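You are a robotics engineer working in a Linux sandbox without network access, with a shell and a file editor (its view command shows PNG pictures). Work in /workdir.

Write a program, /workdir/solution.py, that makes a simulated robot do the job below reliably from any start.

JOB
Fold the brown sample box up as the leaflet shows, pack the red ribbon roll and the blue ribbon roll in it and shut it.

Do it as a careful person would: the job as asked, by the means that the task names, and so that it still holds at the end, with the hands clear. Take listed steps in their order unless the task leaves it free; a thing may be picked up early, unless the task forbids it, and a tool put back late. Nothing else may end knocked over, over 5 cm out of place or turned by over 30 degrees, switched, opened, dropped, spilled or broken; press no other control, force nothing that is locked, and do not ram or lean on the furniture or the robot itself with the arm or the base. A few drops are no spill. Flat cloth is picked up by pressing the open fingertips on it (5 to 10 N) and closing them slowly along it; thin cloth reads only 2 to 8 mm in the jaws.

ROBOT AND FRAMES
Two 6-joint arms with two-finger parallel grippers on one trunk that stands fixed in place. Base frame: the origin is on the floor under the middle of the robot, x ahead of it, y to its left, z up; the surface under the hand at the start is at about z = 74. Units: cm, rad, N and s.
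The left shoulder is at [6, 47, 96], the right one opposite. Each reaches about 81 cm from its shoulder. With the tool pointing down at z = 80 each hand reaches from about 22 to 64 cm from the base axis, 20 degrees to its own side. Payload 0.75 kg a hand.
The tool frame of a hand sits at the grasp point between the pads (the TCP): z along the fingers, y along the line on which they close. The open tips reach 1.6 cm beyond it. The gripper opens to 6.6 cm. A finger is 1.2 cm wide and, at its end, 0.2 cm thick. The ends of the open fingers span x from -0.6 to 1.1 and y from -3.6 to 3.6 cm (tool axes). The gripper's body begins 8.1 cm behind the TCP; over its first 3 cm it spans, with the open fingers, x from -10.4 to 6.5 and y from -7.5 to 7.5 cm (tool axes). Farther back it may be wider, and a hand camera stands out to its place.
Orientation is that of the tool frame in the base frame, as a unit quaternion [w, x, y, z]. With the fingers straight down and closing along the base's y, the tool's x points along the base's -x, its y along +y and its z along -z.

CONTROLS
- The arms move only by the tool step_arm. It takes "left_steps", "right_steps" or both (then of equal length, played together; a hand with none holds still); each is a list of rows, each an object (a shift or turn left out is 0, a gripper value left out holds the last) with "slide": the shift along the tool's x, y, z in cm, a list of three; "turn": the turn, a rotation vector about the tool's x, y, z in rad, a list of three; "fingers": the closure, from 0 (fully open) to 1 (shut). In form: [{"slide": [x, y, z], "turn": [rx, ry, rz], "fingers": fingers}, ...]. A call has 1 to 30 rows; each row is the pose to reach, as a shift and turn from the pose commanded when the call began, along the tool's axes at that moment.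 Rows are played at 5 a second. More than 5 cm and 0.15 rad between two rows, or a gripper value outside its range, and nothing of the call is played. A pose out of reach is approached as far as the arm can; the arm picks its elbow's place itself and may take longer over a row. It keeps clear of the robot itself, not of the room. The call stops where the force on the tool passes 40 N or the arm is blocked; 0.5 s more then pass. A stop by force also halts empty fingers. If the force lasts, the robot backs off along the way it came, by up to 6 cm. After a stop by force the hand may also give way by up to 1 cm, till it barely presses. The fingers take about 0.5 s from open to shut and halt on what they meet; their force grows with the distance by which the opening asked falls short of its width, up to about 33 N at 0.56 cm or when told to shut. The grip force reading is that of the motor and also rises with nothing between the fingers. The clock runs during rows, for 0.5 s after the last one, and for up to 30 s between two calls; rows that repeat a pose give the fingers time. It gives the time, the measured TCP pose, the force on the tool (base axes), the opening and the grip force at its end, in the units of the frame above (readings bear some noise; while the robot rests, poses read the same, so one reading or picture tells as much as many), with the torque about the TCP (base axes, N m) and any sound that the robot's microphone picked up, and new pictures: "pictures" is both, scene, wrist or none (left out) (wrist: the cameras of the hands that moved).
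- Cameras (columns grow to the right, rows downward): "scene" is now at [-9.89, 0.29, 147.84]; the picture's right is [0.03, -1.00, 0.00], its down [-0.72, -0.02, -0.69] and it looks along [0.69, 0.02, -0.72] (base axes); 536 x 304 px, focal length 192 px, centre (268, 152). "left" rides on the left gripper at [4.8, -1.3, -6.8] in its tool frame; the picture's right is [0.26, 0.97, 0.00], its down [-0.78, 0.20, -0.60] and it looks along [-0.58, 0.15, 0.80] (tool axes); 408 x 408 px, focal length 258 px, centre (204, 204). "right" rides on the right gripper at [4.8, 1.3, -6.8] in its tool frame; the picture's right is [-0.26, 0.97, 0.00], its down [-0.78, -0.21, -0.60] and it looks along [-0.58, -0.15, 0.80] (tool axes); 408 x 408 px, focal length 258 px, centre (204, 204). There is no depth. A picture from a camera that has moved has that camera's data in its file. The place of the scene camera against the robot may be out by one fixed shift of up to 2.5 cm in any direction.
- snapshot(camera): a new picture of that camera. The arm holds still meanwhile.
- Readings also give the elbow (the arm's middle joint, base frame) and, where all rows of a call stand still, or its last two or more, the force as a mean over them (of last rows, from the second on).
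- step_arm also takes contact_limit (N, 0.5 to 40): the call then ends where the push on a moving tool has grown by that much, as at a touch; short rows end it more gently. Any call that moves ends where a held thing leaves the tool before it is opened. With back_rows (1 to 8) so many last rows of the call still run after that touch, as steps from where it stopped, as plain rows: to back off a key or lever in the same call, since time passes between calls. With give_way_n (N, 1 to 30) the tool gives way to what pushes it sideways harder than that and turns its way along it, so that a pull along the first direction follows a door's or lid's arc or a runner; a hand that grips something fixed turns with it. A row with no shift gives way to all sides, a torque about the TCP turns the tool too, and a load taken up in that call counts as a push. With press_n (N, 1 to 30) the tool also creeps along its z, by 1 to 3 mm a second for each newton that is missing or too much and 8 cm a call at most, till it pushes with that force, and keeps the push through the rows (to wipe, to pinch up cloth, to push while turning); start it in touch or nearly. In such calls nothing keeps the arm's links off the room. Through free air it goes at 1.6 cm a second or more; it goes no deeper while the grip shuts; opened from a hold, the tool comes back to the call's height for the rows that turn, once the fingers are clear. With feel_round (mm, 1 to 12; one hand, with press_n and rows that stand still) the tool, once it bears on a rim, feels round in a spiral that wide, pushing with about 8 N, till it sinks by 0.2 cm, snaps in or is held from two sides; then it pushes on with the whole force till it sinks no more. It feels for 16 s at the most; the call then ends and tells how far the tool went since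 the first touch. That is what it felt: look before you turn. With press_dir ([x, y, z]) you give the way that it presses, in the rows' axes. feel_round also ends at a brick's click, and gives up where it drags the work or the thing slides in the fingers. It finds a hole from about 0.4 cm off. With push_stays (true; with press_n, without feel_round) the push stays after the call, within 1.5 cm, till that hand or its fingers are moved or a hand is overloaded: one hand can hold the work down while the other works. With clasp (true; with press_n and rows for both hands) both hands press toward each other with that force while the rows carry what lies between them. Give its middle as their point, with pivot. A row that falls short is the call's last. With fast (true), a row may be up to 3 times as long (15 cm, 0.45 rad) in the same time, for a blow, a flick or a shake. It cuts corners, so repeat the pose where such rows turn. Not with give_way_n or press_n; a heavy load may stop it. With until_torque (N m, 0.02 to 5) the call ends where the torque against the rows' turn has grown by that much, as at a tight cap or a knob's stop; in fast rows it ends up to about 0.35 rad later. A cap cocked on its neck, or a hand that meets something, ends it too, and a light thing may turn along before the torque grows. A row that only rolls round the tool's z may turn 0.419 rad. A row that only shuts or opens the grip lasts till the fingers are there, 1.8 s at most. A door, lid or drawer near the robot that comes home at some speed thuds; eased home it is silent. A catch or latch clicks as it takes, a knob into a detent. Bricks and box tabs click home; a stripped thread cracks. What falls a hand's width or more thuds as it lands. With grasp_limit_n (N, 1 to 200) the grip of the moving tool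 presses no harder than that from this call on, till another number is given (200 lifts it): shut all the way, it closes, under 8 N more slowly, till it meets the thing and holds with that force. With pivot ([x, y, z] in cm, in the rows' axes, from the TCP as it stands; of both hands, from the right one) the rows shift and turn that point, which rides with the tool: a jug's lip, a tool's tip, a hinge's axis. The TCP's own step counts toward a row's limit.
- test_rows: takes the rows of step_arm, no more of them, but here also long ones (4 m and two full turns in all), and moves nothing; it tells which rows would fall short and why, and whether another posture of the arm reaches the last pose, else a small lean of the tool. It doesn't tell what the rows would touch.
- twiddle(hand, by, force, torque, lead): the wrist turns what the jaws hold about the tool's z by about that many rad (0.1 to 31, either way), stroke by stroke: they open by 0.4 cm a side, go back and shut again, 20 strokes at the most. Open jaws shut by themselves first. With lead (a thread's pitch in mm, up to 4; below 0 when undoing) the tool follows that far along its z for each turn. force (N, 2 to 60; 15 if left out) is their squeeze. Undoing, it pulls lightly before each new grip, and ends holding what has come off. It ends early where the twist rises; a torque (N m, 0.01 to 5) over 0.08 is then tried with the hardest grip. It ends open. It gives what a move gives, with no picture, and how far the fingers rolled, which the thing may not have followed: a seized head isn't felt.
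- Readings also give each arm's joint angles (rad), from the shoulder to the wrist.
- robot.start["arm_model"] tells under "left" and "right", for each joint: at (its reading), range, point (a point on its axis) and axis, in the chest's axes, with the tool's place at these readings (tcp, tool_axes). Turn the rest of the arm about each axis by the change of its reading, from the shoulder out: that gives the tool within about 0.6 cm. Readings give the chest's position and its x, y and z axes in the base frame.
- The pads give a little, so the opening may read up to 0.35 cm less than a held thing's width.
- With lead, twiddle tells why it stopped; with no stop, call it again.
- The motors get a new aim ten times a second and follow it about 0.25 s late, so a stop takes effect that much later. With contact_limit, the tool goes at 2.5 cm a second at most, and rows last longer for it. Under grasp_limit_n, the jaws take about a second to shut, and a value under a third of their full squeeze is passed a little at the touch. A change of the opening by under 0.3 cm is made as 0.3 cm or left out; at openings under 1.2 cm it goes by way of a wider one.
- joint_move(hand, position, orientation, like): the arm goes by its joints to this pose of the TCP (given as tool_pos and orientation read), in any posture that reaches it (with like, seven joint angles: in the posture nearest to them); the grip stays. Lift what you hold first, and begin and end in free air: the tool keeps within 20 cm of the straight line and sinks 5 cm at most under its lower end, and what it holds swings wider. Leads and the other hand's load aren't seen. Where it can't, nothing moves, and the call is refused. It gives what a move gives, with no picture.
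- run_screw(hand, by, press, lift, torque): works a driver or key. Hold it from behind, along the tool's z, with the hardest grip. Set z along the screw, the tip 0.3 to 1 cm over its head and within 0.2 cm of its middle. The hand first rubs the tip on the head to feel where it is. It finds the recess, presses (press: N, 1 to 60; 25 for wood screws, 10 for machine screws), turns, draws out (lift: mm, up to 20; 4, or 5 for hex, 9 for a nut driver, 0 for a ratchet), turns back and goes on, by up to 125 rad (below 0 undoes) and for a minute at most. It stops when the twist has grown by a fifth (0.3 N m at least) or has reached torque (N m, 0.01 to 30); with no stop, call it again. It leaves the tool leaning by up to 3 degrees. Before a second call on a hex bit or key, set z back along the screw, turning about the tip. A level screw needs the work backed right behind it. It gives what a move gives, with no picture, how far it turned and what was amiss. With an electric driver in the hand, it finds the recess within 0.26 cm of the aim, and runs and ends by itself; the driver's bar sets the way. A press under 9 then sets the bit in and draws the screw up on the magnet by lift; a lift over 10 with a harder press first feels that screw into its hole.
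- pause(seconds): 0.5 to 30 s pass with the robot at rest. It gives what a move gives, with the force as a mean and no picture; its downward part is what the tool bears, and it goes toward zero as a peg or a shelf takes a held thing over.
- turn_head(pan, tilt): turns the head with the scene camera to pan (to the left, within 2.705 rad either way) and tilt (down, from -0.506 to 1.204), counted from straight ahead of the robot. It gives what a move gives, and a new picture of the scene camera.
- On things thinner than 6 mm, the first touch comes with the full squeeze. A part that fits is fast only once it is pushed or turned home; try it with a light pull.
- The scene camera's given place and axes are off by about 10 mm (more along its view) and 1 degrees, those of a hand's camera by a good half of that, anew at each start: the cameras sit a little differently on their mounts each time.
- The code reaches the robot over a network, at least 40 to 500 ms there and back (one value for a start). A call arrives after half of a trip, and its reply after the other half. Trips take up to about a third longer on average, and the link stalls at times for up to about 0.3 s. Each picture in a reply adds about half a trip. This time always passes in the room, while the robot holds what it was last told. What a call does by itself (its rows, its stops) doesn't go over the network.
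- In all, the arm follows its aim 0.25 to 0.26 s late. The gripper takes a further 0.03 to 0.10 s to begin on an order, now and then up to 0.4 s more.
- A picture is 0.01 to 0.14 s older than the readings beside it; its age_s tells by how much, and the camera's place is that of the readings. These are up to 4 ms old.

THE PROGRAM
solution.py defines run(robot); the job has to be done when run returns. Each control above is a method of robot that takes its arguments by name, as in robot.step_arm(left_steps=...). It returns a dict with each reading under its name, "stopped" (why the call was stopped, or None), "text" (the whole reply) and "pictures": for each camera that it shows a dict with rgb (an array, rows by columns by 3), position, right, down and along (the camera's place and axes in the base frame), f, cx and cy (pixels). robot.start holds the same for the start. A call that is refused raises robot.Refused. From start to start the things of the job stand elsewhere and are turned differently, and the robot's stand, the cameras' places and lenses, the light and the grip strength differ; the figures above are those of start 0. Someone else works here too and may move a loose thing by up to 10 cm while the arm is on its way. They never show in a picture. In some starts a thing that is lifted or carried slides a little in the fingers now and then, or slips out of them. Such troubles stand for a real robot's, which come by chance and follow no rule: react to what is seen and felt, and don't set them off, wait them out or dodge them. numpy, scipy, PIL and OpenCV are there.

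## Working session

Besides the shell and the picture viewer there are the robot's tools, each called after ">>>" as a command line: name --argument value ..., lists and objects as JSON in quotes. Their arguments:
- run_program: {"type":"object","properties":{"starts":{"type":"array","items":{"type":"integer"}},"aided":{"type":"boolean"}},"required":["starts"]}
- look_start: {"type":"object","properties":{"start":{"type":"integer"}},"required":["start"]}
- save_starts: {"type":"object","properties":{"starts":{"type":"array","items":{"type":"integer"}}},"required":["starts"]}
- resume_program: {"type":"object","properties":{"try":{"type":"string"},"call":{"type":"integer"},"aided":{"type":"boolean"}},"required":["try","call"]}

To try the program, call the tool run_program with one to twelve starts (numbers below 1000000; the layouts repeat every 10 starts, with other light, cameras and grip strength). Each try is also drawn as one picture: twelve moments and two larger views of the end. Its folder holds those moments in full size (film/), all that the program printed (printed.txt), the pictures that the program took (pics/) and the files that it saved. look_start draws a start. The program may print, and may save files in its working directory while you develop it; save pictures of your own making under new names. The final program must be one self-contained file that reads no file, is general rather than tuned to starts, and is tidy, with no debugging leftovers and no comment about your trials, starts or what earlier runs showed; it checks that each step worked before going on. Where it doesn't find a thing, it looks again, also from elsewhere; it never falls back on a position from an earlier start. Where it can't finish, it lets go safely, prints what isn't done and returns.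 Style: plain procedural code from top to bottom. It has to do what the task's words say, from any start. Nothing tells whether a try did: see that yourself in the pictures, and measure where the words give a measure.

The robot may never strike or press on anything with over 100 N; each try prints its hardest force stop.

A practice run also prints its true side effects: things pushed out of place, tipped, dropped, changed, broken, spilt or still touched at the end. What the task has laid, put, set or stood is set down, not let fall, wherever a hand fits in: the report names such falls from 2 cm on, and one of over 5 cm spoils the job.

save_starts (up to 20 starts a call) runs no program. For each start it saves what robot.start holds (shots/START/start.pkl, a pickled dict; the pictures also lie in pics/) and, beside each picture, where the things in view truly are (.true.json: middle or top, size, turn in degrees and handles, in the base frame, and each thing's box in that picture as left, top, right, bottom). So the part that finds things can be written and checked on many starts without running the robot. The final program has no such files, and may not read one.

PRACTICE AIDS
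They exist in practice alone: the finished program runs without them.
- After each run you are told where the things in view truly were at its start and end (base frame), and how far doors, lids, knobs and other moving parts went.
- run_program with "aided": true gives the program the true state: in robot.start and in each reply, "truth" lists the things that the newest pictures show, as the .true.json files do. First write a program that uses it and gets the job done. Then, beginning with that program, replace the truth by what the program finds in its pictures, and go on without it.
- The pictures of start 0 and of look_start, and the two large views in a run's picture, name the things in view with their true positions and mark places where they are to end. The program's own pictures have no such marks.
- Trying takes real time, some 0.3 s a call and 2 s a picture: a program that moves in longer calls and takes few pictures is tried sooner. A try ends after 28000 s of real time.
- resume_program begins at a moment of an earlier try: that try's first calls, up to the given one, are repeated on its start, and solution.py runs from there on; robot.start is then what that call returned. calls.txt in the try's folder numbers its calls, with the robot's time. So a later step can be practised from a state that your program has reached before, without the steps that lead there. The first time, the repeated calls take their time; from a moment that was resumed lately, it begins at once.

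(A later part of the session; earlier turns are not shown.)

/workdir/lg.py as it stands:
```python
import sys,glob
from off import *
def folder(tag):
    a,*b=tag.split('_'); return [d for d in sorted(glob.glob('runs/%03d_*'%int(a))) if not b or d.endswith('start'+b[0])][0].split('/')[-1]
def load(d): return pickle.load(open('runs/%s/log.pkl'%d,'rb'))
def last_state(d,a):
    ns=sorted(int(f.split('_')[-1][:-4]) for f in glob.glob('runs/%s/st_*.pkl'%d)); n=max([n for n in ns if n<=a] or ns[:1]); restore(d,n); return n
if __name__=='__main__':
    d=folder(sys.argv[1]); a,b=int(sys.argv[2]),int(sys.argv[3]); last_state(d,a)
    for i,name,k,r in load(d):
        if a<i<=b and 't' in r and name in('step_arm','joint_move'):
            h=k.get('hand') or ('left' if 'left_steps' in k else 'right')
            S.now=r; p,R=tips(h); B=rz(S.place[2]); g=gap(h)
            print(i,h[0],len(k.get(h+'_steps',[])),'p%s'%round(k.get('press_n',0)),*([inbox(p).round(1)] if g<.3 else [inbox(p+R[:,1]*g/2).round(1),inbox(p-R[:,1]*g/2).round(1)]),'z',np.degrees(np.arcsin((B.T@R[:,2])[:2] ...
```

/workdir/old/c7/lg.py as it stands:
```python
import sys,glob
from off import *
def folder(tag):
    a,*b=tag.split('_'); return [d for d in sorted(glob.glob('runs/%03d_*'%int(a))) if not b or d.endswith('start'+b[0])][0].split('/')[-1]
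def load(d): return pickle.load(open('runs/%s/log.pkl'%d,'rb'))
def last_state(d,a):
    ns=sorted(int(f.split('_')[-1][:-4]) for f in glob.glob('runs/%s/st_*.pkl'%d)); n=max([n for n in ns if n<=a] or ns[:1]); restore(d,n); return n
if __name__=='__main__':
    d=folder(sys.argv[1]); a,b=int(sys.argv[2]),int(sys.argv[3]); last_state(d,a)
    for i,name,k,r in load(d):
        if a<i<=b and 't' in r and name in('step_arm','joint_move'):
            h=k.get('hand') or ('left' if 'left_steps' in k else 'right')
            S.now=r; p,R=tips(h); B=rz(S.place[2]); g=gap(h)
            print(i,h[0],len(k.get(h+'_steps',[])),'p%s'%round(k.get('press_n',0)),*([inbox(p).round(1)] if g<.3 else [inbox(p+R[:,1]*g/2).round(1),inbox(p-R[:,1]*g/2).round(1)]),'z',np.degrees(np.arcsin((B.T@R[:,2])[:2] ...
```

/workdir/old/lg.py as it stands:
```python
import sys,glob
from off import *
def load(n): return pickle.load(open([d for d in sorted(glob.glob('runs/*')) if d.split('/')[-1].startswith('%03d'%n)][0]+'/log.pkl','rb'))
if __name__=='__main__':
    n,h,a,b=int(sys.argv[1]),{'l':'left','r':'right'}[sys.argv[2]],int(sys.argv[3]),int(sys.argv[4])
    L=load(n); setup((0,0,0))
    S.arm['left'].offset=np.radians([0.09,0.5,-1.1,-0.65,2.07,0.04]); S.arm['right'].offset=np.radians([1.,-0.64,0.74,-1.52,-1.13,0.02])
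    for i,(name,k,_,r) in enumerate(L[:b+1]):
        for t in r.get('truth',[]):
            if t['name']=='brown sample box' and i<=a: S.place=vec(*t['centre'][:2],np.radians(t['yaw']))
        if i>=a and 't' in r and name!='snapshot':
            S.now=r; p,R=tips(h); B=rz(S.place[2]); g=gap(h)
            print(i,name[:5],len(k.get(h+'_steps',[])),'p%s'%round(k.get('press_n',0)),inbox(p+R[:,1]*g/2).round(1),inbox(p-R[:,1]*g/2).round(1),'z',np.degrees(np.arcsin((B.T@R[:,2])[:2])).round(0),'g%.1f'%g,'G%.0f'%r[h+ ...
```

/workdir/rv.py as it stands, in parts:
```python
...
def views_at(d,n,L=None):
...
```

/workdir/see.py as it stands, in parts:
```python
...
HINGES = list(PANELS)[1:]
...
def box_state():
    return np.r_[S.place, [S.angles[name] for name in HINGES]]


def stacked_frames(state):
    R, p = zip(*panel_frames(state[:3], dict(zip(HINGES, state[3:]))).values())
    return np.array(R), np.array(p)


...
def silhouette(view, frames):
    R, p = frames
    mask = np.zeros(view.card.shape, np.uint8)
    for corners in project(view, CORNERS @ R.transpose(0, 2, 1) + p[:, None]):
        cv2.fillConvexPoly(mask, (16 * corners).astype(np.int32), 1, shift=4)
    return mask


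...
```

```bash
cd /workdir; cat pack.py main.py hook.py
```

```text
# ---------------------------------------------------------------- the rolls

BERTHS = (-3.3, -1), (3.3, -1)


def in_box(centre):
    """A place on the table in the box's own axes."""
    return (rz(S.place[2]).T @ vec(*(centre - S.place[:2]), 0))[:2]


def packed(colour):
    return colour in S.rolls and (np.abs(in_box(S.rolls[colour])) < 6).all()


def plan_move(colour, target):
    """One hand that reaches both the roll and the target at the same lean."""
    roll, choices = vec(*S.rolls[colour], TABLE + .55), []
    others = np.array([(*p, TABLE + 1, 2.9) for c, p in S.rolls.items() if c != colour] + [(0, 0, 0, 0)])
    obstacles = work_balls()

    def grip(h, point, heading, lean):
        across = about(UP, heading) @ way(0, 1)
        R = about(across, lean) @ frame(-UP, across)
        tip = point + .49 * abs(np.sin(np.radians(lean))) * UP + .4 * R[:, 2] / -R[2, 2] * (1, 1, 0)
        margin = comfort(h, [(tip, R), (tip + 8 * UP, R)], FULL_GAP, obstacles)
        if margin > 0:
            balls = arm_balls(h, solve(h, tip, R), FULL_GAP)
            margin = min(margin, ball_gap(balls, others) + .6, ball_gap(balls, obstacles[obstacles[:, 3] < 1]) + .6)
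        return option(margin, pose=(tip, R))

    for h in HANDS:
        for lean in (0, -12, 12, -24, 24, -35, 35, -43, 43):
            pick = best_of([grip(h, roll, heading, lean) for heading in range(0, 360, 20)])
            put = best_of([grip(h, target + .7 * UP, heading, lean) for heading in range(0, 360, 15)])
            choices.append(option(min(pick.margin, put.margin), abs(lean) / 40, h=h, pick=pick.pose, put=put.pose))
    return best_of(choices)


def move_roll(colour, target):
    plan = feasible(plan_move(colour, target))
    h, (tip, R) = plan.h, plan.pick
    arrive(h, tip + 9 * UP, R)
    nudge(h, gaps=FULL_GAP, hold=2)
    found = find_roll(picture(h), colour)
    if not found or np.linalg.norm(found[0] - S.rolls[colour]) > 2:
        raise Upset
    tip = tip + vec(*(found[0] - S.rolls[colour]), 0)
    follow(h, [(tip + 2.5 * UP, R)], 1.5)
    strive(h, tip + 2.5 * UP, R, FULL_GAP, 2, 1)
    strive(h, tip, R, FULL_GAP, 1, 1)
    nudge(h, gaps=0, hold=4, grasp_limit_n=25)
    if gap(h) < ROLL_WIDTH - .9:
        raise Upset
    S.laden = h
    first, last = (tip + 7.5 * UP, R), (plan.put[0] + 7 * UP, plan.put[1])
    postures = np.linspace(solve(h, *first), solve(h, *last), 7)
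    path = [(point, chain(h, q)[1]) for point, q in zip(np.linspace(first[0], last[0], 7), postures)]
    for pose in path + [(plan.put[0] + 1.5 * UP, plan.put[1])]:
        follow(h, [pose], 1.5)
        if gap(h) < ROLL_WIDTH - 1.2:
            S.laden = None
            raise Upset
    strive(h, *plan.put, 0, 2, 1)
    nudge(h, gaps=FULL_GAP, hold=2)
    S.laden = None
    follow(h, [(plan.put[0] + 9 * UP, plan.put[1])], 1.5)


def pack(colour):
    seek_roll(colour)
    taken = [in_box(S.rolls[other]) for other in COLOURS if packed(other)]
    berths = [at(*berth, CARD) for berth in BERTHS if all(np.linalg.norm(berth - place) > 4 for place in taken)]
    move_roll(colour, max(berths, key=lambda berth: plan_move(colour, berth).score))


def distance_to_work(centre, goal):
    return min(np.linalg.norm(footprint(place)[:, :2] - centre, axis=1).min() for place in places_between(S.place, goal))


def set_aside(colour, goal):
    """Move a roll to the nearest free spot that the box doesn't pass on its way to the work place."""
    spots = [vec(x, y) for x in range(26, 62, 2) for y in range(-40, 41, 2)]
    for centre in sorted(spots, key=lambda p: np.linalg.norm(p - S.rolls[colour])):
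        if (mapped(S.footing, centre) > 4 and mapped(S.elbow_room, centre) > 7 and distance_to_work(centre, goal) > 8.5
                and all(np.linalg.norm(centre - S.rolls[other]) > 8.5 for other in S.rolls if other != colour)
                and plan_move(colour, vec(*centre, TABLE)).score > .05):
            return move_roll(colour, vec(*centre, TABLE))


# ---------------------------------------------------------------- the job

def attempt(action, *arguments):
    """One piece of work, and a look at what came of it. False if it was broken off."""
    try:
        action(*arguments)
        calm = True
    except Upset:
        withdraw()
        calm = False
    look()
    return calm


def fold(name, angle, tries, action, *arguments):
    """Repeat an action till that crease is seen to rest at this angle or more."""
    for _ in range(tries):
        if S.angles[name] < angle:
            attempt(action, *arguments)
    if S.angles[name] < angle:
        raise GiveUp('the %s is not folded' % name)


def settle(angles):
    """These creases can't change any more."""
    S.angles.update(angles)
    S.loose -= set(angles)


def clear_work_place():
    goal = work_place()
    for colour in 3 * COLOURS:
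        seek_roll(colour)
        if distance_to_work(S.rolls[colour], goal) < 5.2:
            attempt(set_aside, colour, goal)


def bring_to_work_place():
    for _ in range(4):
        goal = work_place()
        off = np.diff(places_between(S.place, goal, 2), axis=0)[0]
        if np.hypot(*off[:2]) < 2.5 and abs(off[2]) < .09:
            break
        clear_work_place()
        attempt(carry, goal)


def fold_sides():
    clear_work_place()
    for name in sorted(('left side', 'right side'), key=lambda name: -plan_stroke(name).score):
        fold(name, 55, 10, stroke, name)
        attempt(bend, name, 154)
        fold(name, 78, 3, bend, name, 158)
    bring_to_work_place()


def fold_ears():
    for end in ENDS:
        for side in SIDES:
            fold(ear_name(side, end), 66, 4, fold_ear, side, end)


def fold_front():
    attempt(let_up)
    fold('inner wall', 23, 8, stroke, 'inner wall')
    for _ in range(5):
        fold('front wall', 28, 3, raise_front)
        attempt(let_up)
        for side in SIDES:
            attempt(erect, side)
        attempt(roll_over)
        if S.angles['front wall'] > 78 and S.angles['wall top'] + S.angles['inner wall'] > 150:
            settle(dict.fromkeys(FRONT + ('left side', 'right side', 'left front ear', 'right front ear'), 90.))
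            return
    raise GiveUp('the inner wall is not latched')


def fold_lid_edges():
    for name in LID[3:]:
        fold(name, 55, 10, stroke, name)
        fold(name, 88, 3, bend, name, 168)
        settle({name: S.angles[name]})
    fold('lid flap', 55, 10, stroke, 'lid flap')


def fold_back_wall():
    for _ in range(3):
        if sum(lid_state()) < 24 or S.angles['back wall'] < 9:
            attempt(lift_lid)
    fold('back wall', 30, 3, raise_back_wall)
    attempt(let_up)


def pack_rolls():
    for colour in 5 * COLOURS:
        if not packed(colour):
            attempt(pack, colour)
    for colour in COLOURS:
        if not packed(colour):
            raise GiveUp('the %s roll is not packed' % colour)


def shut_box():
    for _ in range(3):
        attempt(shut_lid)
        if sum(lid_state()) > 170:
            return
    raise GiveUp('the lid is not shut')


def begin(robot):
    S.robot, S.now = robot, robot.start
    S.arm = {h: read_arm(robot.start['arm_model'][h]) for h in HANDS}
    S.errors, S.known, S.white = np.zeros(30), np.eye(30), dict.fromkeys(CAMERAS, vec(150, 150, 150))
    S.footing = S.elbow_room = np.full(CHART, 50.)
    S.place, S.angles, S.rolls = vec(42, 0, np.pi), dict.fromkeys(HINGES, 0.), {}
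    S.expected, S.loose, S.busy, S.hold, S.laden, S.clicks = {}, set(), set(), None, None, 0
    for h in HANDS:
        take_stock(h)


STEPS = survey, fold_sides, fold_ears, fold_front, fold_lid_edges, fold_back_wall, pack_rolls, shut_box


def run(robot):
    begin(robot)
    for k, step in enumerate(STEPS):
        try:
            step()
        except (GiveUp, Upset, robot.Refused) as reason:
            withdraw()
            print('Stopped:', str(reason) or 'a hand met something', '- not done:',
                  ', '.join(left.__name__.replace('_', ' ') for left in STEPS[k:]))
            return
    print('The box is folded, packed and shut.')


# ================================================================ dev hook
import pickle, time, traceback, os
np.set_printoptions(precision=2, suppress=True, linewidth=170)
LOG=[]; D=SimpleNamespace(n=0,verbose=set(),file=None,depth=[],T={},t0=time.time())
SHORT={'left side':'LS','right side':'RS','left front ear':'LFE','right front ear':'RFE','left back ear':'LBE','right back ear':'RBE','front wall':'FW','wall top':'WT','inner wall':'IW','back wall':'BW','lid':'LID','left lid wing':'LW','right lid wing':'RW','lid flap':'FL'}
def log(*a):
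    if D.file is None: D.file=open('dev.txt','w')
    print(D.n,*a,file=D.file,flush=True)
_call=call
def call(name,**k):
    D.n+=1
    try: r=_call(name,**k)
    except S.robot.Refused as e:
        log('REFUSED',name,str(e)[:100]); raise
    LOG.append((D.n,name,k,r))
    if r.get('stopped') and 'left the tool' not in r['stopped']: log('STOP',D.depth[-1:],name,r['stopped'][:110])
    for key in r:
        if 'out of reach' in key: log('REACH',key)
    if r.get('heard'): log('HEARD',r['heard'])
    for t in r.get('truth',[]):
        n=t['name'].replace('brown sample box','').strip()
        D.T[n if 'roll' not in n else n+str(np.round(t['centre'][:2]))]=t
    return r
def inbox(p): return rz(S.place[2]).T@(p-at(0,0))
def brief(h,tag='',*cams):
    D.T={}
    for c in cams or ['scene']: call('snapshot',camera=c)
    T=D.T; p,R=tips(h); b=T.get('',{})
    log(' ',tag,h[0],inbox(p).round(1),'g%.1f'%gap(h),(rz(S.place[2]).T@vec(*S.now[h+'_force'])).round(0),'box',inbox(vec(*b['centre']))[:2].round(1) if b else '',b.get('tilt'),*['%s=%.0f'%(SHORT[n],T[n]['now']) for n in SHORT if n in T and n in S.expected])
def save():
    d={k:v for k,v in vars(S).items() if k!='robot'}
    if S.hold: d['hold']=SimpleNamespace(**{**vars(S.hold),'kind':(S.hold.kind[0].__name__,S.hold.kind[1])})
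    d['now']={k:v for k,v in S.now.items() if k!='pictures'}
    os.makedirs('st',exist_ok=True); pickle.dump(d,open('st_%d.pkl'%D.n,'wb'))
def restore(d,n):
    vars(S).update(pickle.load(open('/workdir/runs/%s/st_%d.pkl'%(d,n),'rb'))); D.n=n
    if S.hold: S.hold.kind=(globals()[S.hold.kind[0]],S.hold.kind[1])
_look=look
def look():
    old=dict(S.angles); D.T={}; t=time.process_time(); _look(); T=D.T; b=T.get('',{})
    e=np.r_[S.place[:2]-b['centre'][:2],(np.degrees(S.place[2])-b['yaw']+180)%360-180] if b else np.zeros(3)
    log('look t%.0f'%S.now['t'],'(%.1f %.1f %.0f)'%(*S.place[:2],np.degrees(S.place[2])),'e(%.1f %.1f %.0f)'%tuple(e),
        *['%s=%.0f'%(SHORT[n],S.angles[n])+('/%.0f'%T[n]['now'] if n in T else '') for n in SHORT if abs(S.angles[n]-old[n])>3 or n in T and abs(T[n]['now']-S.angles[n])>4],
        'cpu%.0f'%(time.process_time()-t))
    save()
def wrap(name,show=True):
    f=globals()[name]
    def g(*a,**k):
        if show: log(name,*[x for x in a if isinstance(x,(str,int,float,np.ndarray))])
        D.depth.append(name)
        try: return f(*a,**k)
        except Upset:
            if show: log('UPSET in',name,[x.name+':%d'%x.lineno for x in traceback.extract_tb(__import__('sys').exc_info()[2])][-3:])
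            raise
        finally: D.depth.pop()
    g.__name__=name; globals()[name]=g
for _n in 'stroke bend erect carry drag fold_ear raise_front roll_over lift_lid raise_back_wall shut_lid move_roll withdraw'.split(): wrap(_n)
_refine=refine
def refine(*a,**k):
    r=_refine(*a,**k)
    if len(a)>4: log('calibrated miss %.2f'%r[1],*[np.degrees(S.errors[CAMERAS[h]][6:]).round(1) for h in HANDS])
    return r
_moved=box_moved
def box_moved():
    r=_moved()
    if r: log('BOX MOVED')
    return r
_trace=trace
def trace(plan,path,press,hold=0,**k):
    _trace(plan,path,press,hold,**k)
    if hold: brief(plan.h,'bent: want %s got %.0f'%(np.round(path[-1],1),rolled(plan,tips(plan.h))))
_feasible=feasible
def feasible(plan):
    if plan.score<.6: log('  score %.1f margin %.1f'%(plan.score,plan.margin),getattr(plan,'h',''))
    return _feasible(plan)
_arrange=arrange
def arrange(p,*a):
    t=time.process_time(); r=_arrange(p,*a); t=time.process_time()-t
    if t>8: log('  arrange',p.__name__,'%.1f cpu%.0f'%(r.score,t))
    return r
_strive=strive
def strive(h,*a,**k):
    r=_strive(h,*a,**k)
    if D.verbose&set(D.depth): brief(h,'%s short %.1f'%(inbox(a[0]).round(1),r))
    return r
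def resume(d,n,*steps):
    r=S.robot; restore(d,n); S.robot=r
    try:
        for step in steps: step()
    except GiveUp as e: log('GIVE UP',e); withdraw()
_run=run
def run(robot):
    try:
        if 'test' in globals():
            robot.start.setdefault('chest position',[0,0,96]); S.robot=robot; test()
        else: _run(robot)
    except Exception:
        log(traceback.format_exc()); raise
    finally:
        log('end real %.0f'%(time.time()-D.t0)); pickle.dump(LOG,open('log.pkl','wb'))
```

```bash
cd /workdir; cat lg2.py; cat dv.py; ls runs | tail -12; python lg2.py 70_1 2>&1 | head -60
```

```text
from lg import *
# compact stroke view: outer-inner height (mm, along roll), gap, moment, inner x
d=folder(sys.argv[1]); L=load(d)
lines=[l.split() for l in open('runs/%s/dev.txt'%d)]
for j,l in enumerate(lines):
    if l[1]=='stroke':
        name=' '.join(x for x in l[2:] if not x.isdigit()); rest=lines[j+1:]
        a=int(l[0])
        if rest[0][1]=='drag': a=int(rest[1][0]); rest=rest[2:]
        e=[x for x in rest if x[1]=='look'][0]; b=int(e[0])
        if len(sys.argv)>2 and str(a) not in sys.argv[2:]: continue
        last_state(d,a); crease,out,axis=crease_of('wall top' if name=='inner wall' else name); row=[]
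        for i,n,k,r in L:
            if a<i<=b and n=='step_arm' and k.get('press_n',0)>20:
                h='left' if 'left_steps' in k else 'right'; S.now=r; p,R=tips(h); g=gap(h); c=R[:,1]*np.sign(R[:,1]@out)
                row.append('%.1f|%.1f|%.1f|%.1f'%((p-c*g/2-crease)@out,np.degrees(np.arcsin(c[2]/np.cross(axis,out)[2])),g,vec(*r[h+'_moment'])@axis))
        print(a,name,h,'was %.0f'%S.angles[name],'lean %.0f'%np.degrees(np.arcsin(R[:,2]@axis)),'->',*[x for x in e if x.split('=')[0]==SHORT[name]]); print('   ',*row)
# compact view of dev.txt: dv.py RUN_START [from [to]]
import sys,glob,re
a,*b=sys.argv[1].split('_'); lo=int(sys.argv[2]) if len(sys.argv)>2 else 0; hi=int(sys.argv[3]) if len(sys.argv)>3 else 1e9
for d in sorted(glob.glob('runs/%03d_*'%int(a))):
    if b and not d.endswith('start'+b[0]): continue
    print('##',d); cur=''
    for l in open(d+'/dev.txt'):
        w=l.split()
        if not w or not w[0].isdigit(): print(l.rstrip()); continue
        if not lo<=int(w[0])<=hi: continue
        l=' '.join(w[1:])
        if w[1]=='look':
            m=re.match(r'look t\d+ (\(.*?\)) e\((.*?)\)(.*?)cpu\d+',l); e=[float(x) for x in m[2].split()]
            print(cur,'>',w[0],m[1],('e(%s)'%m[2] if max(abs(e[0]),abs(e[1]),abs(e[2])/4)>.55 else '')+m[3].rstrip()); cur=''
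        elif w[1]=='STOP': cur+=' STOP@%s(%s)'%(w[0],re.search(r'\((\w+) hand\)|$',l)[1] or l[-60:])
        elif w[1]=='withdraw': cur+=' W'
        elif w[1]=='bent:': cur+=' ['+' '.join(x for x in w if '=' in x)+']'
        elif 'short' in w and 'box' in w: print(cur+'\n' if cur else '','  ',w[0],l,sep=' '); cur=''
        else: cur+=' '+l.replace('UPSET in','UP').replace("'",'')[:110]
    print(cur)
066_start1
067_start1
067_start10
067_start7
068_start1
068_start6
069_start1
069_start7
070_start1
070_start6
070_start7
071_start1
76 right side left was 0 lean -9 -> RS=9/14
    -1.0|-5.7|6.6|1.0 -1.1|-5.1|6.6|0.8 -1.0|-4.6|6.6|0.7 -1.0|-4.1|6.6|0.8 -1.1|-3.4|6.6|0.8 -1.0|-2.8|6.6|0.7 -1.1|-2.4|6.6|-0.5 -1.0|-2.0|5.9|-0.4 -1.1|-2.0|5.9|-0.6 -1.5|-2.1|5.9|-0.7 -1.8|11.4|5.8|-0.8 -0.8|25.4|4.5|-0.5 -1.0|36.4|4.5|-0.4 -1.1|36.6|4.5|-0.3
105 right side left was 9 lean -9 -> RS=21/26
    -0.9|0.1|6.5|-0.7 -0.5|0.4|5.1|-0.4 -0.6|0.5|5.0|-0.4 -1.2|0.5|4.9|-0.4 -1.2|14.0|4.7|-0.5 -1.3|27.9|4.5|-0.5 -1.3|36.4|4.5|-0.4 -1.4|36.6|4.5|-0.3
128 right side left was 21 lean -22 -> RS=64/65
    -1.3|-0.3|6.4|-0.6 -0.8|0.1|4.7|-0.4 -0.7|0.2|4.1|-0.2 -1.1|0.2|4.0|-0.2 -1.3|13.4|4.0|-0.4 -1.5|27.3|3.9|-0.4 -1.7|35.7|1.5|-0.1 -1.8|35.7|0.8|-0.2 -2.3|35.6|0.6|0.0
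168 left side left was 0 lean 22 ->
   
214 left side right was 16 lean -24 -> LS=25
    -1.0|1.9|6.6|-0.9 -0.1|3.0|4.6|-0.3 -0.1|3.9|4.6|-0.5 -0.1|4.5|4.6|-0.4 -0.2|4.6|4.6|-0.4 -0.4|4.7|4.5|-0.4 -0.6|17.3|4.5|-0.5 -1.5|28.6|4.5|-0.3 -3.3|36.0|4.4|-0.3 -3.4|36.0|4.4|-0.3
240 left side right was 25 lean -24 -> LS=34
    -1.3|1.7|6.5|-0.8 -0.1|2.7|4.2|-0.3 -0.0|3.5|4.1|-0.5 -0.1|4.2|4.1|-0.4 -0.2|4.3|4.1|-0.3 -0.3|4.5|4.1|-0.4 -0.5|4.5|4.1|-0.3 -0.8|16.7|4.1|-0.4 -2.1|28.3|4.0|-0.2 -4.4|36.2|3.9|-0.2 -4.4|36.3|3.9|-0.2
268 left side right was 34 lean -13 -> LS=72
    -1.9|1.3|6.6|-0.9 -1.7|1.5|3.4|-0.4 -1.4|1.9|2.1|-0.3 -1.2|2.1|1.8|-0.3 -1.2|2.6|1.8|-0.4 -1.2|3.0|1.8|-0.3 -1.2|3.3|1.8|-0.3 -1.3|3.5|1.8|-0.3 -1.6|3.5|1.8|-0.3 -2.5|16.2|1.3|0.1 -3.9|28.1|1.1|-0.0 -4.3|36.3|1.0|0.1 -4.4|36.4|0.9|0.1
312 inner wall left was 0 lean 12 -> IW=11/14
    -0.7|-5.5|6.6|1.0 -0.6|-5.0|6.6|0.8 -0.7|-4.6|6.6|0.9 -0.7|-3.9|6.6|0.8 -0.6|-3.3|6.6|0.8 -0.7|-2.4|6.6|0.7 -0.7|-2.2|6.6|0.4 -0.7|-1.7|6.5|-0.8 -0.7|-1.6|6.0|-0.7 -0.8|-1.3|6.0|-0.7 -1.2|-1.4|6.0|-0.7 -1.2|12.5|5.7|-0.6 -0.7|26.2|4.9|-0.5 -0.4|36.5|4.4|-0.3 -0.4|36.4|4.4|-0.3
341 inner wall left was 11 lean 12 -> IW=26/28
    -0.7|-0.0|6.5|-0.6 -0.5|0.7|5.5|-0.4 -0.8|0.6|5.5|-0.5 -0.5|13.9|4.7|-0.3 -0.4|28.2|4.2|-0.1 -0.5|36.0|4.2|-0.3 -0.6|36.2|4.2|-0.2
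659 left lid wing right was 0 lean -2 -> LW=21/18
    -1.4|-3.1|6.0|0.5 -1.5|-2.5|6.0|-0.0 -1.5|-2.0|6.1|-1.0 -1.3|-1.9|5.5|-0.8 -1.4|-0.5|5.5|-0.6 -1.5|0.6|5.5|-0.6 -1.9|1.1|5.4|-0.7 -1.9|14.2|5.3|-0.7 -2.0|26.8|4.3|-0.2 -2.3|35.5|3.8|-0.2 -2.4|35.8|3.8|-0.1
686 left lid wing right was 21 lean -1 -> LW=29/28
    -1.5|2.6|6.1|-1.0 -1.0|4.4|4.5|-0.3 -0.8|5.1|3.7|-0.4 -1.0|6.1|3.6|-0.5 -1.5|6.4|3.6|-0.4 -1.7|19.2|3.6|-0.5 -2.4|31.2|3.5|-0.2 -2.8|36.1|3.5|-0.1 -2.8|36.3|3.5|-0.1
711 left lid wing right was 29 lean 9 -> LW=34/38
    -1.6|2.4|5.8|-0.9 -0.8|4.3|3.4|-0.2 -0.7|5.4|3.4|-0.4 -1.0|6.0|3.4|-0.4 -1.7|6.2|3.4|-0.4 -2.0|18.8|3.3|-0.4 -2.7|31.2|3.2|-0.1 -3.1|35.6|3.2|-0.1 -3.1|35.9|3.2|0.0
737 left lid wing right was 34 lean -2 -> LW=77/78
    -1.7|2.5|5.6|-0.9 -1.6|2.5|2.4|-0.3 -1.5|3.2|1.8|-0.4 -1.4|4.3|1.8|-0.5 -1.6|5.3|1.7|-0.4 -1.9|6.0|1.7|-0.4 -2.2|18.4|1.3|-0.0 -3.1|30.6|1.0|0.2 -3.1|36.0|1.0|0.0 -1.9|38.5|0.8|-0.2
778 right lid wing right was 0 lean 3 ->
   
822 right lid wing right was 13 lean -1 -> RW=24/25
    -1.4|-0.3|6.2|-0.7 -1.3|0.5|5.1|-0.6 -1.5|1.0|5.1|-0.6 -2.2|0.9|5.1|-0.6 -2.5|14.1|4.9|-0.6 -2.2|28.4|4.1|-0.2 -2.4|36.0|3.7|-0.4 -2.4|36.2|3.7|-0.4
846 right lid wing right was 24 lean -1 -> RW=33/34
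    -1.3|-0.1|5.9|-0.6 -1.2|0.4|4.7|-0.6 -1.5|1.0|4.7|-0.6 -2.1|1.1|4.7|-0.6 -2.2|14.5|4.4|-0.5 -2.1|28.0|3.4|-0.4 -2.1|36.4|3.3|-0.3 -2.2|36.7|3.3|-0.3
870 right lid wing right was 33 lean -1 -> RW=73/71
    -1.2|0.0|5.5|-0.6 -1.0|-0.7|1.9|-0.4 -1.0|-0.4|1.1|-0.5 -0.9|0.8|1.1|-0.4 -1.3|1.0|1.1|-0.4 -1.5|14.3|0.9|-0.3 -1.5|28.2|0.8|-0.2 -1.7|36.6|0.8|-0.1 -1.8|36.7|0.8|-0.0
911 lid flap right was 0 lean 1 -> FL=10/15
    -1.6|-5.5|6.6|1.0 -1.6|-5.4|6.6|0.7 -1.6|-4.4|6.6|0.8 -1.6|-3.8|6.6|0.8 -1.7|-3.2|6.6|0.7 -1.7|-3.2|6.6|0.8 -1.7|-2.6|6.6|0.8 -1.6|-2.0|6.5|-1.0 -1.6|-1.7|6.0|-0.8 -1.6|-1.3|6.0|-0.8 -2.0|-1.3|6.0|-0.7 -2.3|12.0|5.8|-0.8 -2.1|25.4|5.0|-0.4 -1.8|36.5|3.8|-0.3 -1.8|36.5|3.8|-0.3
941 lid flap right was 10 lean 1 -> FL=22/27
    -1.4|0.5|6.5|-0.7 -1.4|0.9|5.7|-0.6 -1.8|1.0|5.7|-0.6 -2.0|14.3|5.4|-0.5 -1.6|28.1|4.3|-0.2 -1.5|35.9|3.7|-0.3 -1.5|36.0|3.7|-0.3
962 lid flap right was 22 lean -1 -> FL=59/81
    -1.4|0.1|6.2|-0.7 -1.2|0.7|5.1|-0.4 -1.6|0.7|5.0|-0.4 -1.7|13.4|3.3|-0.2 -1.8|26.5|1.2|-0.1 -1.7|36.8|0.9|0.1 -1.8|36.8|0.9|0.2
```

```bash
cd /workdir; python dv.py 70 2>&1 | cut -c1-1500 | head -80
```

```text
## runs/070_start1
 calibrated miss 0.23 [-0.5 0.2 -0.6 -0.5 2. 1.9] [ 1.2 0.5 -0.9 -1.9 -0.9 -0.7] stroke right side drag [-3. 0. 0.] > 76 (41.9 4.5 186) 
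 > 105 (42.8 5.2 185)  RS=9/14
 stroke right side > 128 (43.8 5.1 186)  RS=21/26
 stroke right side > 152 (43.2 4.3 187)  RS=64/65
 bend right side 154 [RS=143 RFE=-18 RBE=-18] > 168 (43.2 4.3 187)  RS=81/81 RFE=-3/-3 RBE=-4/-3
 stroke left side carry [40. 0. 2.97] > 181 (39.9 -0.2 171) 
 > 214 (39.6 -1.0 169)  LS=16
 stroke left side > 240 (39.6 -0.1 167)  LS=25
 stroke left side > 268 (39.1 0.7 161)  LS=34
 stroke left side > 297 (39.0 0.2 160)  LS=72
 bend left side 154 [LS=141 LFE=-14 LBE=-14] > 312 (38.4 0.3 160)  LS=81
 stroke inner wall > 341 (38.4 -1.1 164)  IW=11/14
 stroke inner wall > 362 (38.0 -2.2 165)  IW=26/28
 carry [40. 0. 3.14] > 375 (39.8 -0.0 180) 
 fold_ear 1 1 > 385 (40.1 -0.8 180) 
 > 405 (40.2 -0.9 180)  RS=79/78 LFE=-5/-0 RBE=80/80
 fold_ear -1 1 > 425 (40.3 -1.0 180)  LS=74/77 LFE=-5/-0 LBE=76/78
 fold_ear 1 -1 > 434 (40.1 -0.7 180)  LFE=-1/-0
 > 444 (40.3 -0.2 180) 
 > 464 (40.4 -0.1 180)  RFE=82/81
 fold_ear -1 -1 > 484 (40.5 0.1 180)  LFE=78/78
 > 493 (40.3 -0.4 180) 
 erect 1 > 506 (40.0 -0.3 180)  RS=82
 erect -1 > 519 (39.9 -0.4 180)  LS=81
 raise_front > 529 (40.2 0.2 180) 
 > 545 (40.1 0.4 181)  LS=75/78 FW=42/41 IW=18
 roll_over STOP@554(left) UP roll_over [strive:2087, strive:319, play:260] W > 565 (40.1 -0.1 180)  RS=79/78 LBE=76/78 FW=49/52 WT=-2/14 IW=47/23
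 > 569 (40.2 -0.1 180)  WT=-2/14 IW=45/23
 erect 1 > 582 (39.8 0.0 181)  RS=82/82 WT=-1/14 IW=40/23
 erect -1 > 595 (39.3 -0.0 181)  LS=81 WT=3/14 IW=36/23
 roll_over > 605 (39.6 0.4 181)  LFE=79/80 RFE=76/80 WT=3/14 IW=36/23
 HEARD click, click > 659 (39.7 -0.0 185)  LS=88/90 RS=90/90 LFE=96/90 RFE=82/90 FW=88/89 WT=127/92 IW=49/87
 stroke left lid wing > 686 (36.5 -0.2 188)  LW=21/18
 stroke left lid wing > 711 (33.9 -0.5 190)  LW=29/28
 stroke left lid wing > 737 (32.4 -0.5 189)  LW=34/38
 stroke left lid wing > 762 (32.2 0.1 188)  LW=77/78
 bend left lid wing 168 [LW=168] > 778 (31.9 0.2 187)  LW=96/96
 stroke right lid wing carry [40. 0. 3.14] > 792 (40.0 0.0 180) 
 > 822 (41.5 -0.1 181)  RW=13/15
 stroke right lid wing > 846 (42.8 -0.7 180)  RW=24/25
 stroke right lid wing > 870 (43.7 -1.0 180)  RW=33/34
 stroke right lid wing > 895 (43.8 -1.2 180) e(0.1 0.6 0) RW=73/71
 bend right lid wing 168 [RW=168] > 911 (44.0 -1.2 181) e(0.2 0.6 1) RW=98/96
 stroke lid flap > 941 (44.2 1.3 180) e(0.2 0.6 1) FL=10/15
 stroke lid flap > 962 (44.8 3.3 178) e(0.2 0.7 1) FL=22/27
 stroke lid flap > 983 (45.2 3.5 176) e(0.2 0.7 1) FL=59/81
 lift_lid > 993 (45.5 2.6 176)  FL=63/81
 > 1004 (45.7 2.4 175)  WT=90/82 IW=90/97 BW=6/5 LID=19/21 FL=46/47
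 raise_back_wall STOP@1006(right) UP raise_back_wall [push_lid:1720, follow:266, play:260] W > 1017 (45.6 2.5 176) e(0.2 0.6 1) WT=90/82 IW=90/97
 raise_back_wall > 1027 (46.0 1.8 176)  WT=90/82 IW=90/97
 STOP@1029(right) UP raise_back_wall [push_lid:1720, follow:266, play:260] W > 1040 (46.0 1.9 176) e(0.2 0.6 1) WT=90/82 IW=90/97
 raise_back_wall > 1050 (46.4 1.2 176)  WT=90/82 IW=90/97
 STOP@1052(right) UP raise_back_wall [push_lid:1720, follow:266, play:260] W > 1063 (46.4 1.3 176) e(0.2 0.6 1) WT=90/82 IW=90/97
 W end real 859
## runs/070_start6
 BOX MOVED REFUSED joint_move it found no way there; nothing moved calibrated miss 0.31 [ 0.1 0.1 -0.4 -0.1 0.1 -0.4] [ 0.5 -0. 0.3 -2.1 -0.5 -4.9] move_roll red [60. 8. 74.] > 137 (40.9 -19.1 494) 
 > 141 (40.9 -19.1 494) 
 > 145 (40.9 -19.2 494) 
 > 149 (40.9 -19.2 494) 
 stroke left side > 178 (40.6 -19.3 492) 
 stroke left side > 209 (40.4 -19.3 490)  LS=17/18
 stroke left side > 235 (40.2 -18.9 489)  LS=28/28
 stroke left side > 264 (40.9 -18.5 488)  LS=72/72
 bend left side 154 [LS=142 LFE=-15 LBE=-15] > 279 (40.1 -18.4 488)  LS=82/81
 stroke right side STOP@298(right) UP stroke [stroke:1320, nudge:276, play:260] W > 305 (41.8 -19.3 492)  RS=3/3
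 stroke right side STOP@323(right) UP stroke [stroke:1320, nudge:276, play:260] W > 330 (43.0 -19.6 495) 
 stroke right side > 361 (42.4 -19.7 500)  RS=17/21
 stroke right side > 386 (41.9 -19.7 505)  RS=23/28
 stroke right side > 414 (41.1 -19.6 507)  RS=72/72
 bend right side 154 [RS=144 RFE=-22 RBE=-22] > 429 (41.1 -20.0 507)  RS=82/82 RFE=-6/-7 RBE=-6/-7
 stroke inner wall carry [ 40. -14. 3.31] > 442 (39.8 -14.0 550) 
 > 472 (39.8 -14.4 553)  IW=3/17
 stroke inner wall > 502 (40.5 -14.5 556)  IW=10/28
 stroke inner wall > 530 (40.0 -14.2 558)  WT=0/26 IW=72/47
 carry [40. -8. 3.14] > 543 (39.7 -7.8 541)  RFE=-2/-7 LBE=0/0 WT=0/26 IW=71/47
 fold_ear 1 1 > 553 (40.3 -8.9 540)  WT=0/24 IW=64/43
 > 573 (40.4 -9.0 540)  RS=77/78 RBE=74/79 WT=0/24 IW=63/43
 fold_ear -1 1 > 593 (40.5 -9.2 540)  LS=76/77 LFE=8/0 LBE=74/77 RBE=74/79 WT=0/24 IW=62/42
 fold_ear 1 -1 > 602 (40.0 -8.5 541)  LFE=-3 RFE=-2/-6 RBE=75/79 WT=0/24 IW=59/42
```

```bash
cd /workdir; cat rv.py; cat lg.py; cat mock.py | head -70
```

```text
# re-view a look: rv.py RUN_START N HINGE
from lg import *
def views_at(d,n,L=None):
    L=L or load(d); restore(d,n); views=[]
    last=[r for i,_,k,r in L if i<=n and 't' in r and 'left_joint angles' in r][-1]
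    for i,name,k,r in L:
        if n-3<i<=n and name=='snapshot':
            S.now=last; views.append(digest(k['camera'],r['pictures'][k['camera']]))
    T={}
    for i,name,k,r in L:
        if n-4<i<=n:
            for t in r.get('truth',[]): T[t['name'].replace('brown sample box','').strip()]=t
    return views,T
def draw(views,state,f='v/a.png',sc=2):
    ims=[]
    for v in views:
        im=np.ascontiguousarray(np.clip(v.rgb*150,0,255).astype(np.uint8)[...,::-1]); e=visible_edges(v,stacked_frames(state))
        x0,y0=np.maximum(e.uv.min(0)-20,0).astype(int); x1,y1=(e.uv.max(0)+20).astype(int); k=sc*2 if v.camera=='scene' else sc
        im=cv2.resize(im,None,fx=k,fy=k,interpolation=cv2.INTER_CUBIC)
        for uv,o in zip(e.uv,e.outer): cv2.circle(im,tuple(((uv+.5)*k).astype(int)),1,(0,255,0) if o else (255,0,255),-1)
        ims.append(im[y0*k:y1*k,x0*k:x1*k])
    H=max(i.shape[0] for i in ims); cv2.imwrite(f,np.hstack([np.pad(i,((0,H-i.shape[0]),(0,4),(0,0))) for i in ims]))
if __name__=='__main__':
    d=folder(sys.argv[1]); n=int(sys.argv[2]); name={v:k for k,v in SHORT.items()}[sys.argv[3]]
    views,T=views_at(d,n); st=box_state(); k=3+HINGES.index(name); print('fit',st[k],'true',T.get(name,{}).get('now'))
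    for v in views:
        a=np.array([agreement([v],np.r_[st[:k],x,st[k+1:]]) for x in range(0,121,8)]); print(v.camera,(a-a.max()).round(0))
    draw(views,st)
import sys,glob
from off import *
def folder(tag):
    a,*b=tag.split('_'); return [d for d in sorted(glob.glob('runs/%03d_*'%int(a))) if not b or d.endswith('start'+b[0])][0].split('/')[-1]
def load(d): return pickle.load(open('runs/%s/log.pkl'%d,'rb'))
def last_state(d,a):
    ns=sorted(int(f.split('_')[-1][:-4]) for f in glob.glob('runs/%s/st_*.pkl'%d)); n=max([n for n in ns if n<=a] or ns[:1]); restore(d,n); return n
if __name__=='__main__':
    d=folder(sys.argv[1]); a,b=int(sys.argv[2]),int(sys.argv[3]); last_state(d,a)
    for i,name,k,r in load(d):
        if a<i<=b and 't' in r and name in('step_arm','joint_move'):
            h=k.get('hand') or ('left' if 'left_steps' in k else 'right')
            S.now=r; p,R=tips(h); B=rz(S.place[2]); g=gap(h)
            print(i,h[0],len(k.get(h+'_steps',[])),'p%s'%round(k.get('press_n',0)),*([inbox(p).round(1)] if g<.3 else [inbox(p+R[:,1]*g/2).round(1),inbox(p-R[:,1]*g/2).round(1)]),'z',np.degrees(np.arcsin((B.T@R[:,2])[:2])).round(0),'g%.1f'%g,'F',(B.T@vec(*r[h+'_force'])).round(0),*(['M',(B.T@vec(*r[h+'_moment']))[:2].round(2)] if len(sys.argv)>4 else []),'STOP' if r.get('stopped') else '')
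from v6 import *
import v6,v1,off
G=off.__dict__
class Refused(Exception): pass
class Mock:
    Refused=Refused
    def __init__(s,st): s.start=st; s.now={k:v for k,v in st.items() if k!='pictures'}; s.sent={h:chain(h,np.delete(st[h+'_joint angles'],2))[:2] for h in HANDS}; s.worst=9
    def rep(s,dt): s.now=dict(s.now,t=s.now['t']+dt,stopped=None,text=''); return s.now
    def put(s,h,p,R):
        q=solve(h,p+R@TIP,R)
        if q is None or ease(h,q)<-.1: log('BAD POSE',D.depth,h,q); 
        if q is not None: s.now=dict(s.now); s.now[h+'_joint angles']=np.insert(q+SAG*weight_torque(h,q),2,0).tolist()
        s.sent[h]=p,R
    def joint_move(s,hand,position,orientation,like):
        s.put(hand,vec(*position),Rotation.from_quat(np.roll(orientation,-1)).as_matrix()); return s.rep(3)
    def step_arm(s,**k):
        for h in HANDS:
            rows=k.get(h+'_steps')
            if rows:
                P=[(np.zeros(3),np.zeros(3))]+[(vec(*r['slide']),vec(*r['turn'])) for r in rows]
                for a,b in zip(P,P[1:]):
                    if np.linalg.norm(a[0]-b[0])>5 or np.linalg.norm(rotvec(rot(a[1]).T@rot(b[1])))>.15: log('BIG ROW',D.depth,[x.name for x in traceback.extract_stack()][-7:-3])
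                p,R=s.sent[h]; s.put(h,p+R@P[-1][0],R@rot(P[-1][1])); g=6.6*(1-rows[-1]['fingers'])
                s.now[h+'_finger_gap']=max(g,5.45) if 'move_roll' in D.depth else g
                n=len(rows)
        return s.rep(.5+.2*n)
    def snapshot(s,camera): return {}
    def pause(s,seconds): return s.rep(seconds)
def fake_look():
    for h in HANDS:
        if h not in S.busy: G['park'](h)
    S.angles.update(S.expected); S.expected={}
_mv=G['move_roll']
def mv(c,t):
    G['find_roll']=lambda v,c:(S.rolls[c],1); _mv(c,t); S.rolls[c]=t[:2]
for s in map(int,sys.argv[1:]):
    v,st=survey_start(s); keep=dict(vars(S)); r=Mock(st); D.n=0; D.file=open('/tmp/mock%d.txt'%s,'w'); begin(r)
    for k in ('place','rolls','footing','elbow_room'): setattr(S,k,keep[k])
    G.update(look=fake_look,box_moved=lambda:False,picture=lambda c:None,move_roll=mv); t=time.time()
    try:
        for step in STEPS[1:]: step(); log('==',step.__name__,S.place.round(1))
        print(s,'ok t%.0f calls %d cpu %.0f'%(S.now['t'],D.n,time.time()-t))
    except GiveUp as e: print(s,'GIVE UP',e)
```

```bash
cd /workdir; cat > s1.py <<'E'
from rv import *
import matplotlib; matplotlib.use('Agg'); import matplotlib.pyplot as plt
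cases=[('70_1',983),('70_6',502),('70_7',None),('70_1',545)]
fig,ax=plt.subplots(3,4,figsize=(16,9))
for j,(tag,n) in enumerate(cases):
    d=folder(tag); L=load(d)
    if n is None: n=sorted(int(f.split('_')[-1][:-4]) for f in glob.glob('runs/%s/st_*.pkl'%d))[-9]
    views,T=views_at(d,n,L); st=box_state()
    for k,name in enumerate(HINGES):
        if name in T: st[3+k]=T[name]['now']
    for i,v in enumerate(views):
        m=silhouette(v,stacked_frames(st)); ins=(cv2.erode(m,np.ones((5,5)))>0)&~v.hidden; out=(cv2.dilate(m,np.ones((31,31)))>0)&(cv2.dilate(m,np.ones((7,7)))==0)&~v.hidden
        ax[i,j].plot(v.rgb[...,1][out],v.warm[out],'b,',v.rgb[...,1][ins],v.warm[ins],'r,'); ax[i,j].set_xlim(0,1.3); ax[i,j].set_ylim(-.2,.7); ax[i,j].set_title('%s %d %s'%(tag,n,v.camera)); ax[i,j].grid()
plt.tight_layout(); plt.savefig('v/a.png',dpi=80)
E
python s1.py
```

```text
Traceback (most recent call last):
  File "/workdir/s1.py", line 2, in <module>
    import matplotlib; matplotlib.use('Agg'); import matplotlib.pyplot as plt
    ^^^^^^^^^^^^^^^^^
ModuleNotFoundError: No module named 'matplotlib'
```

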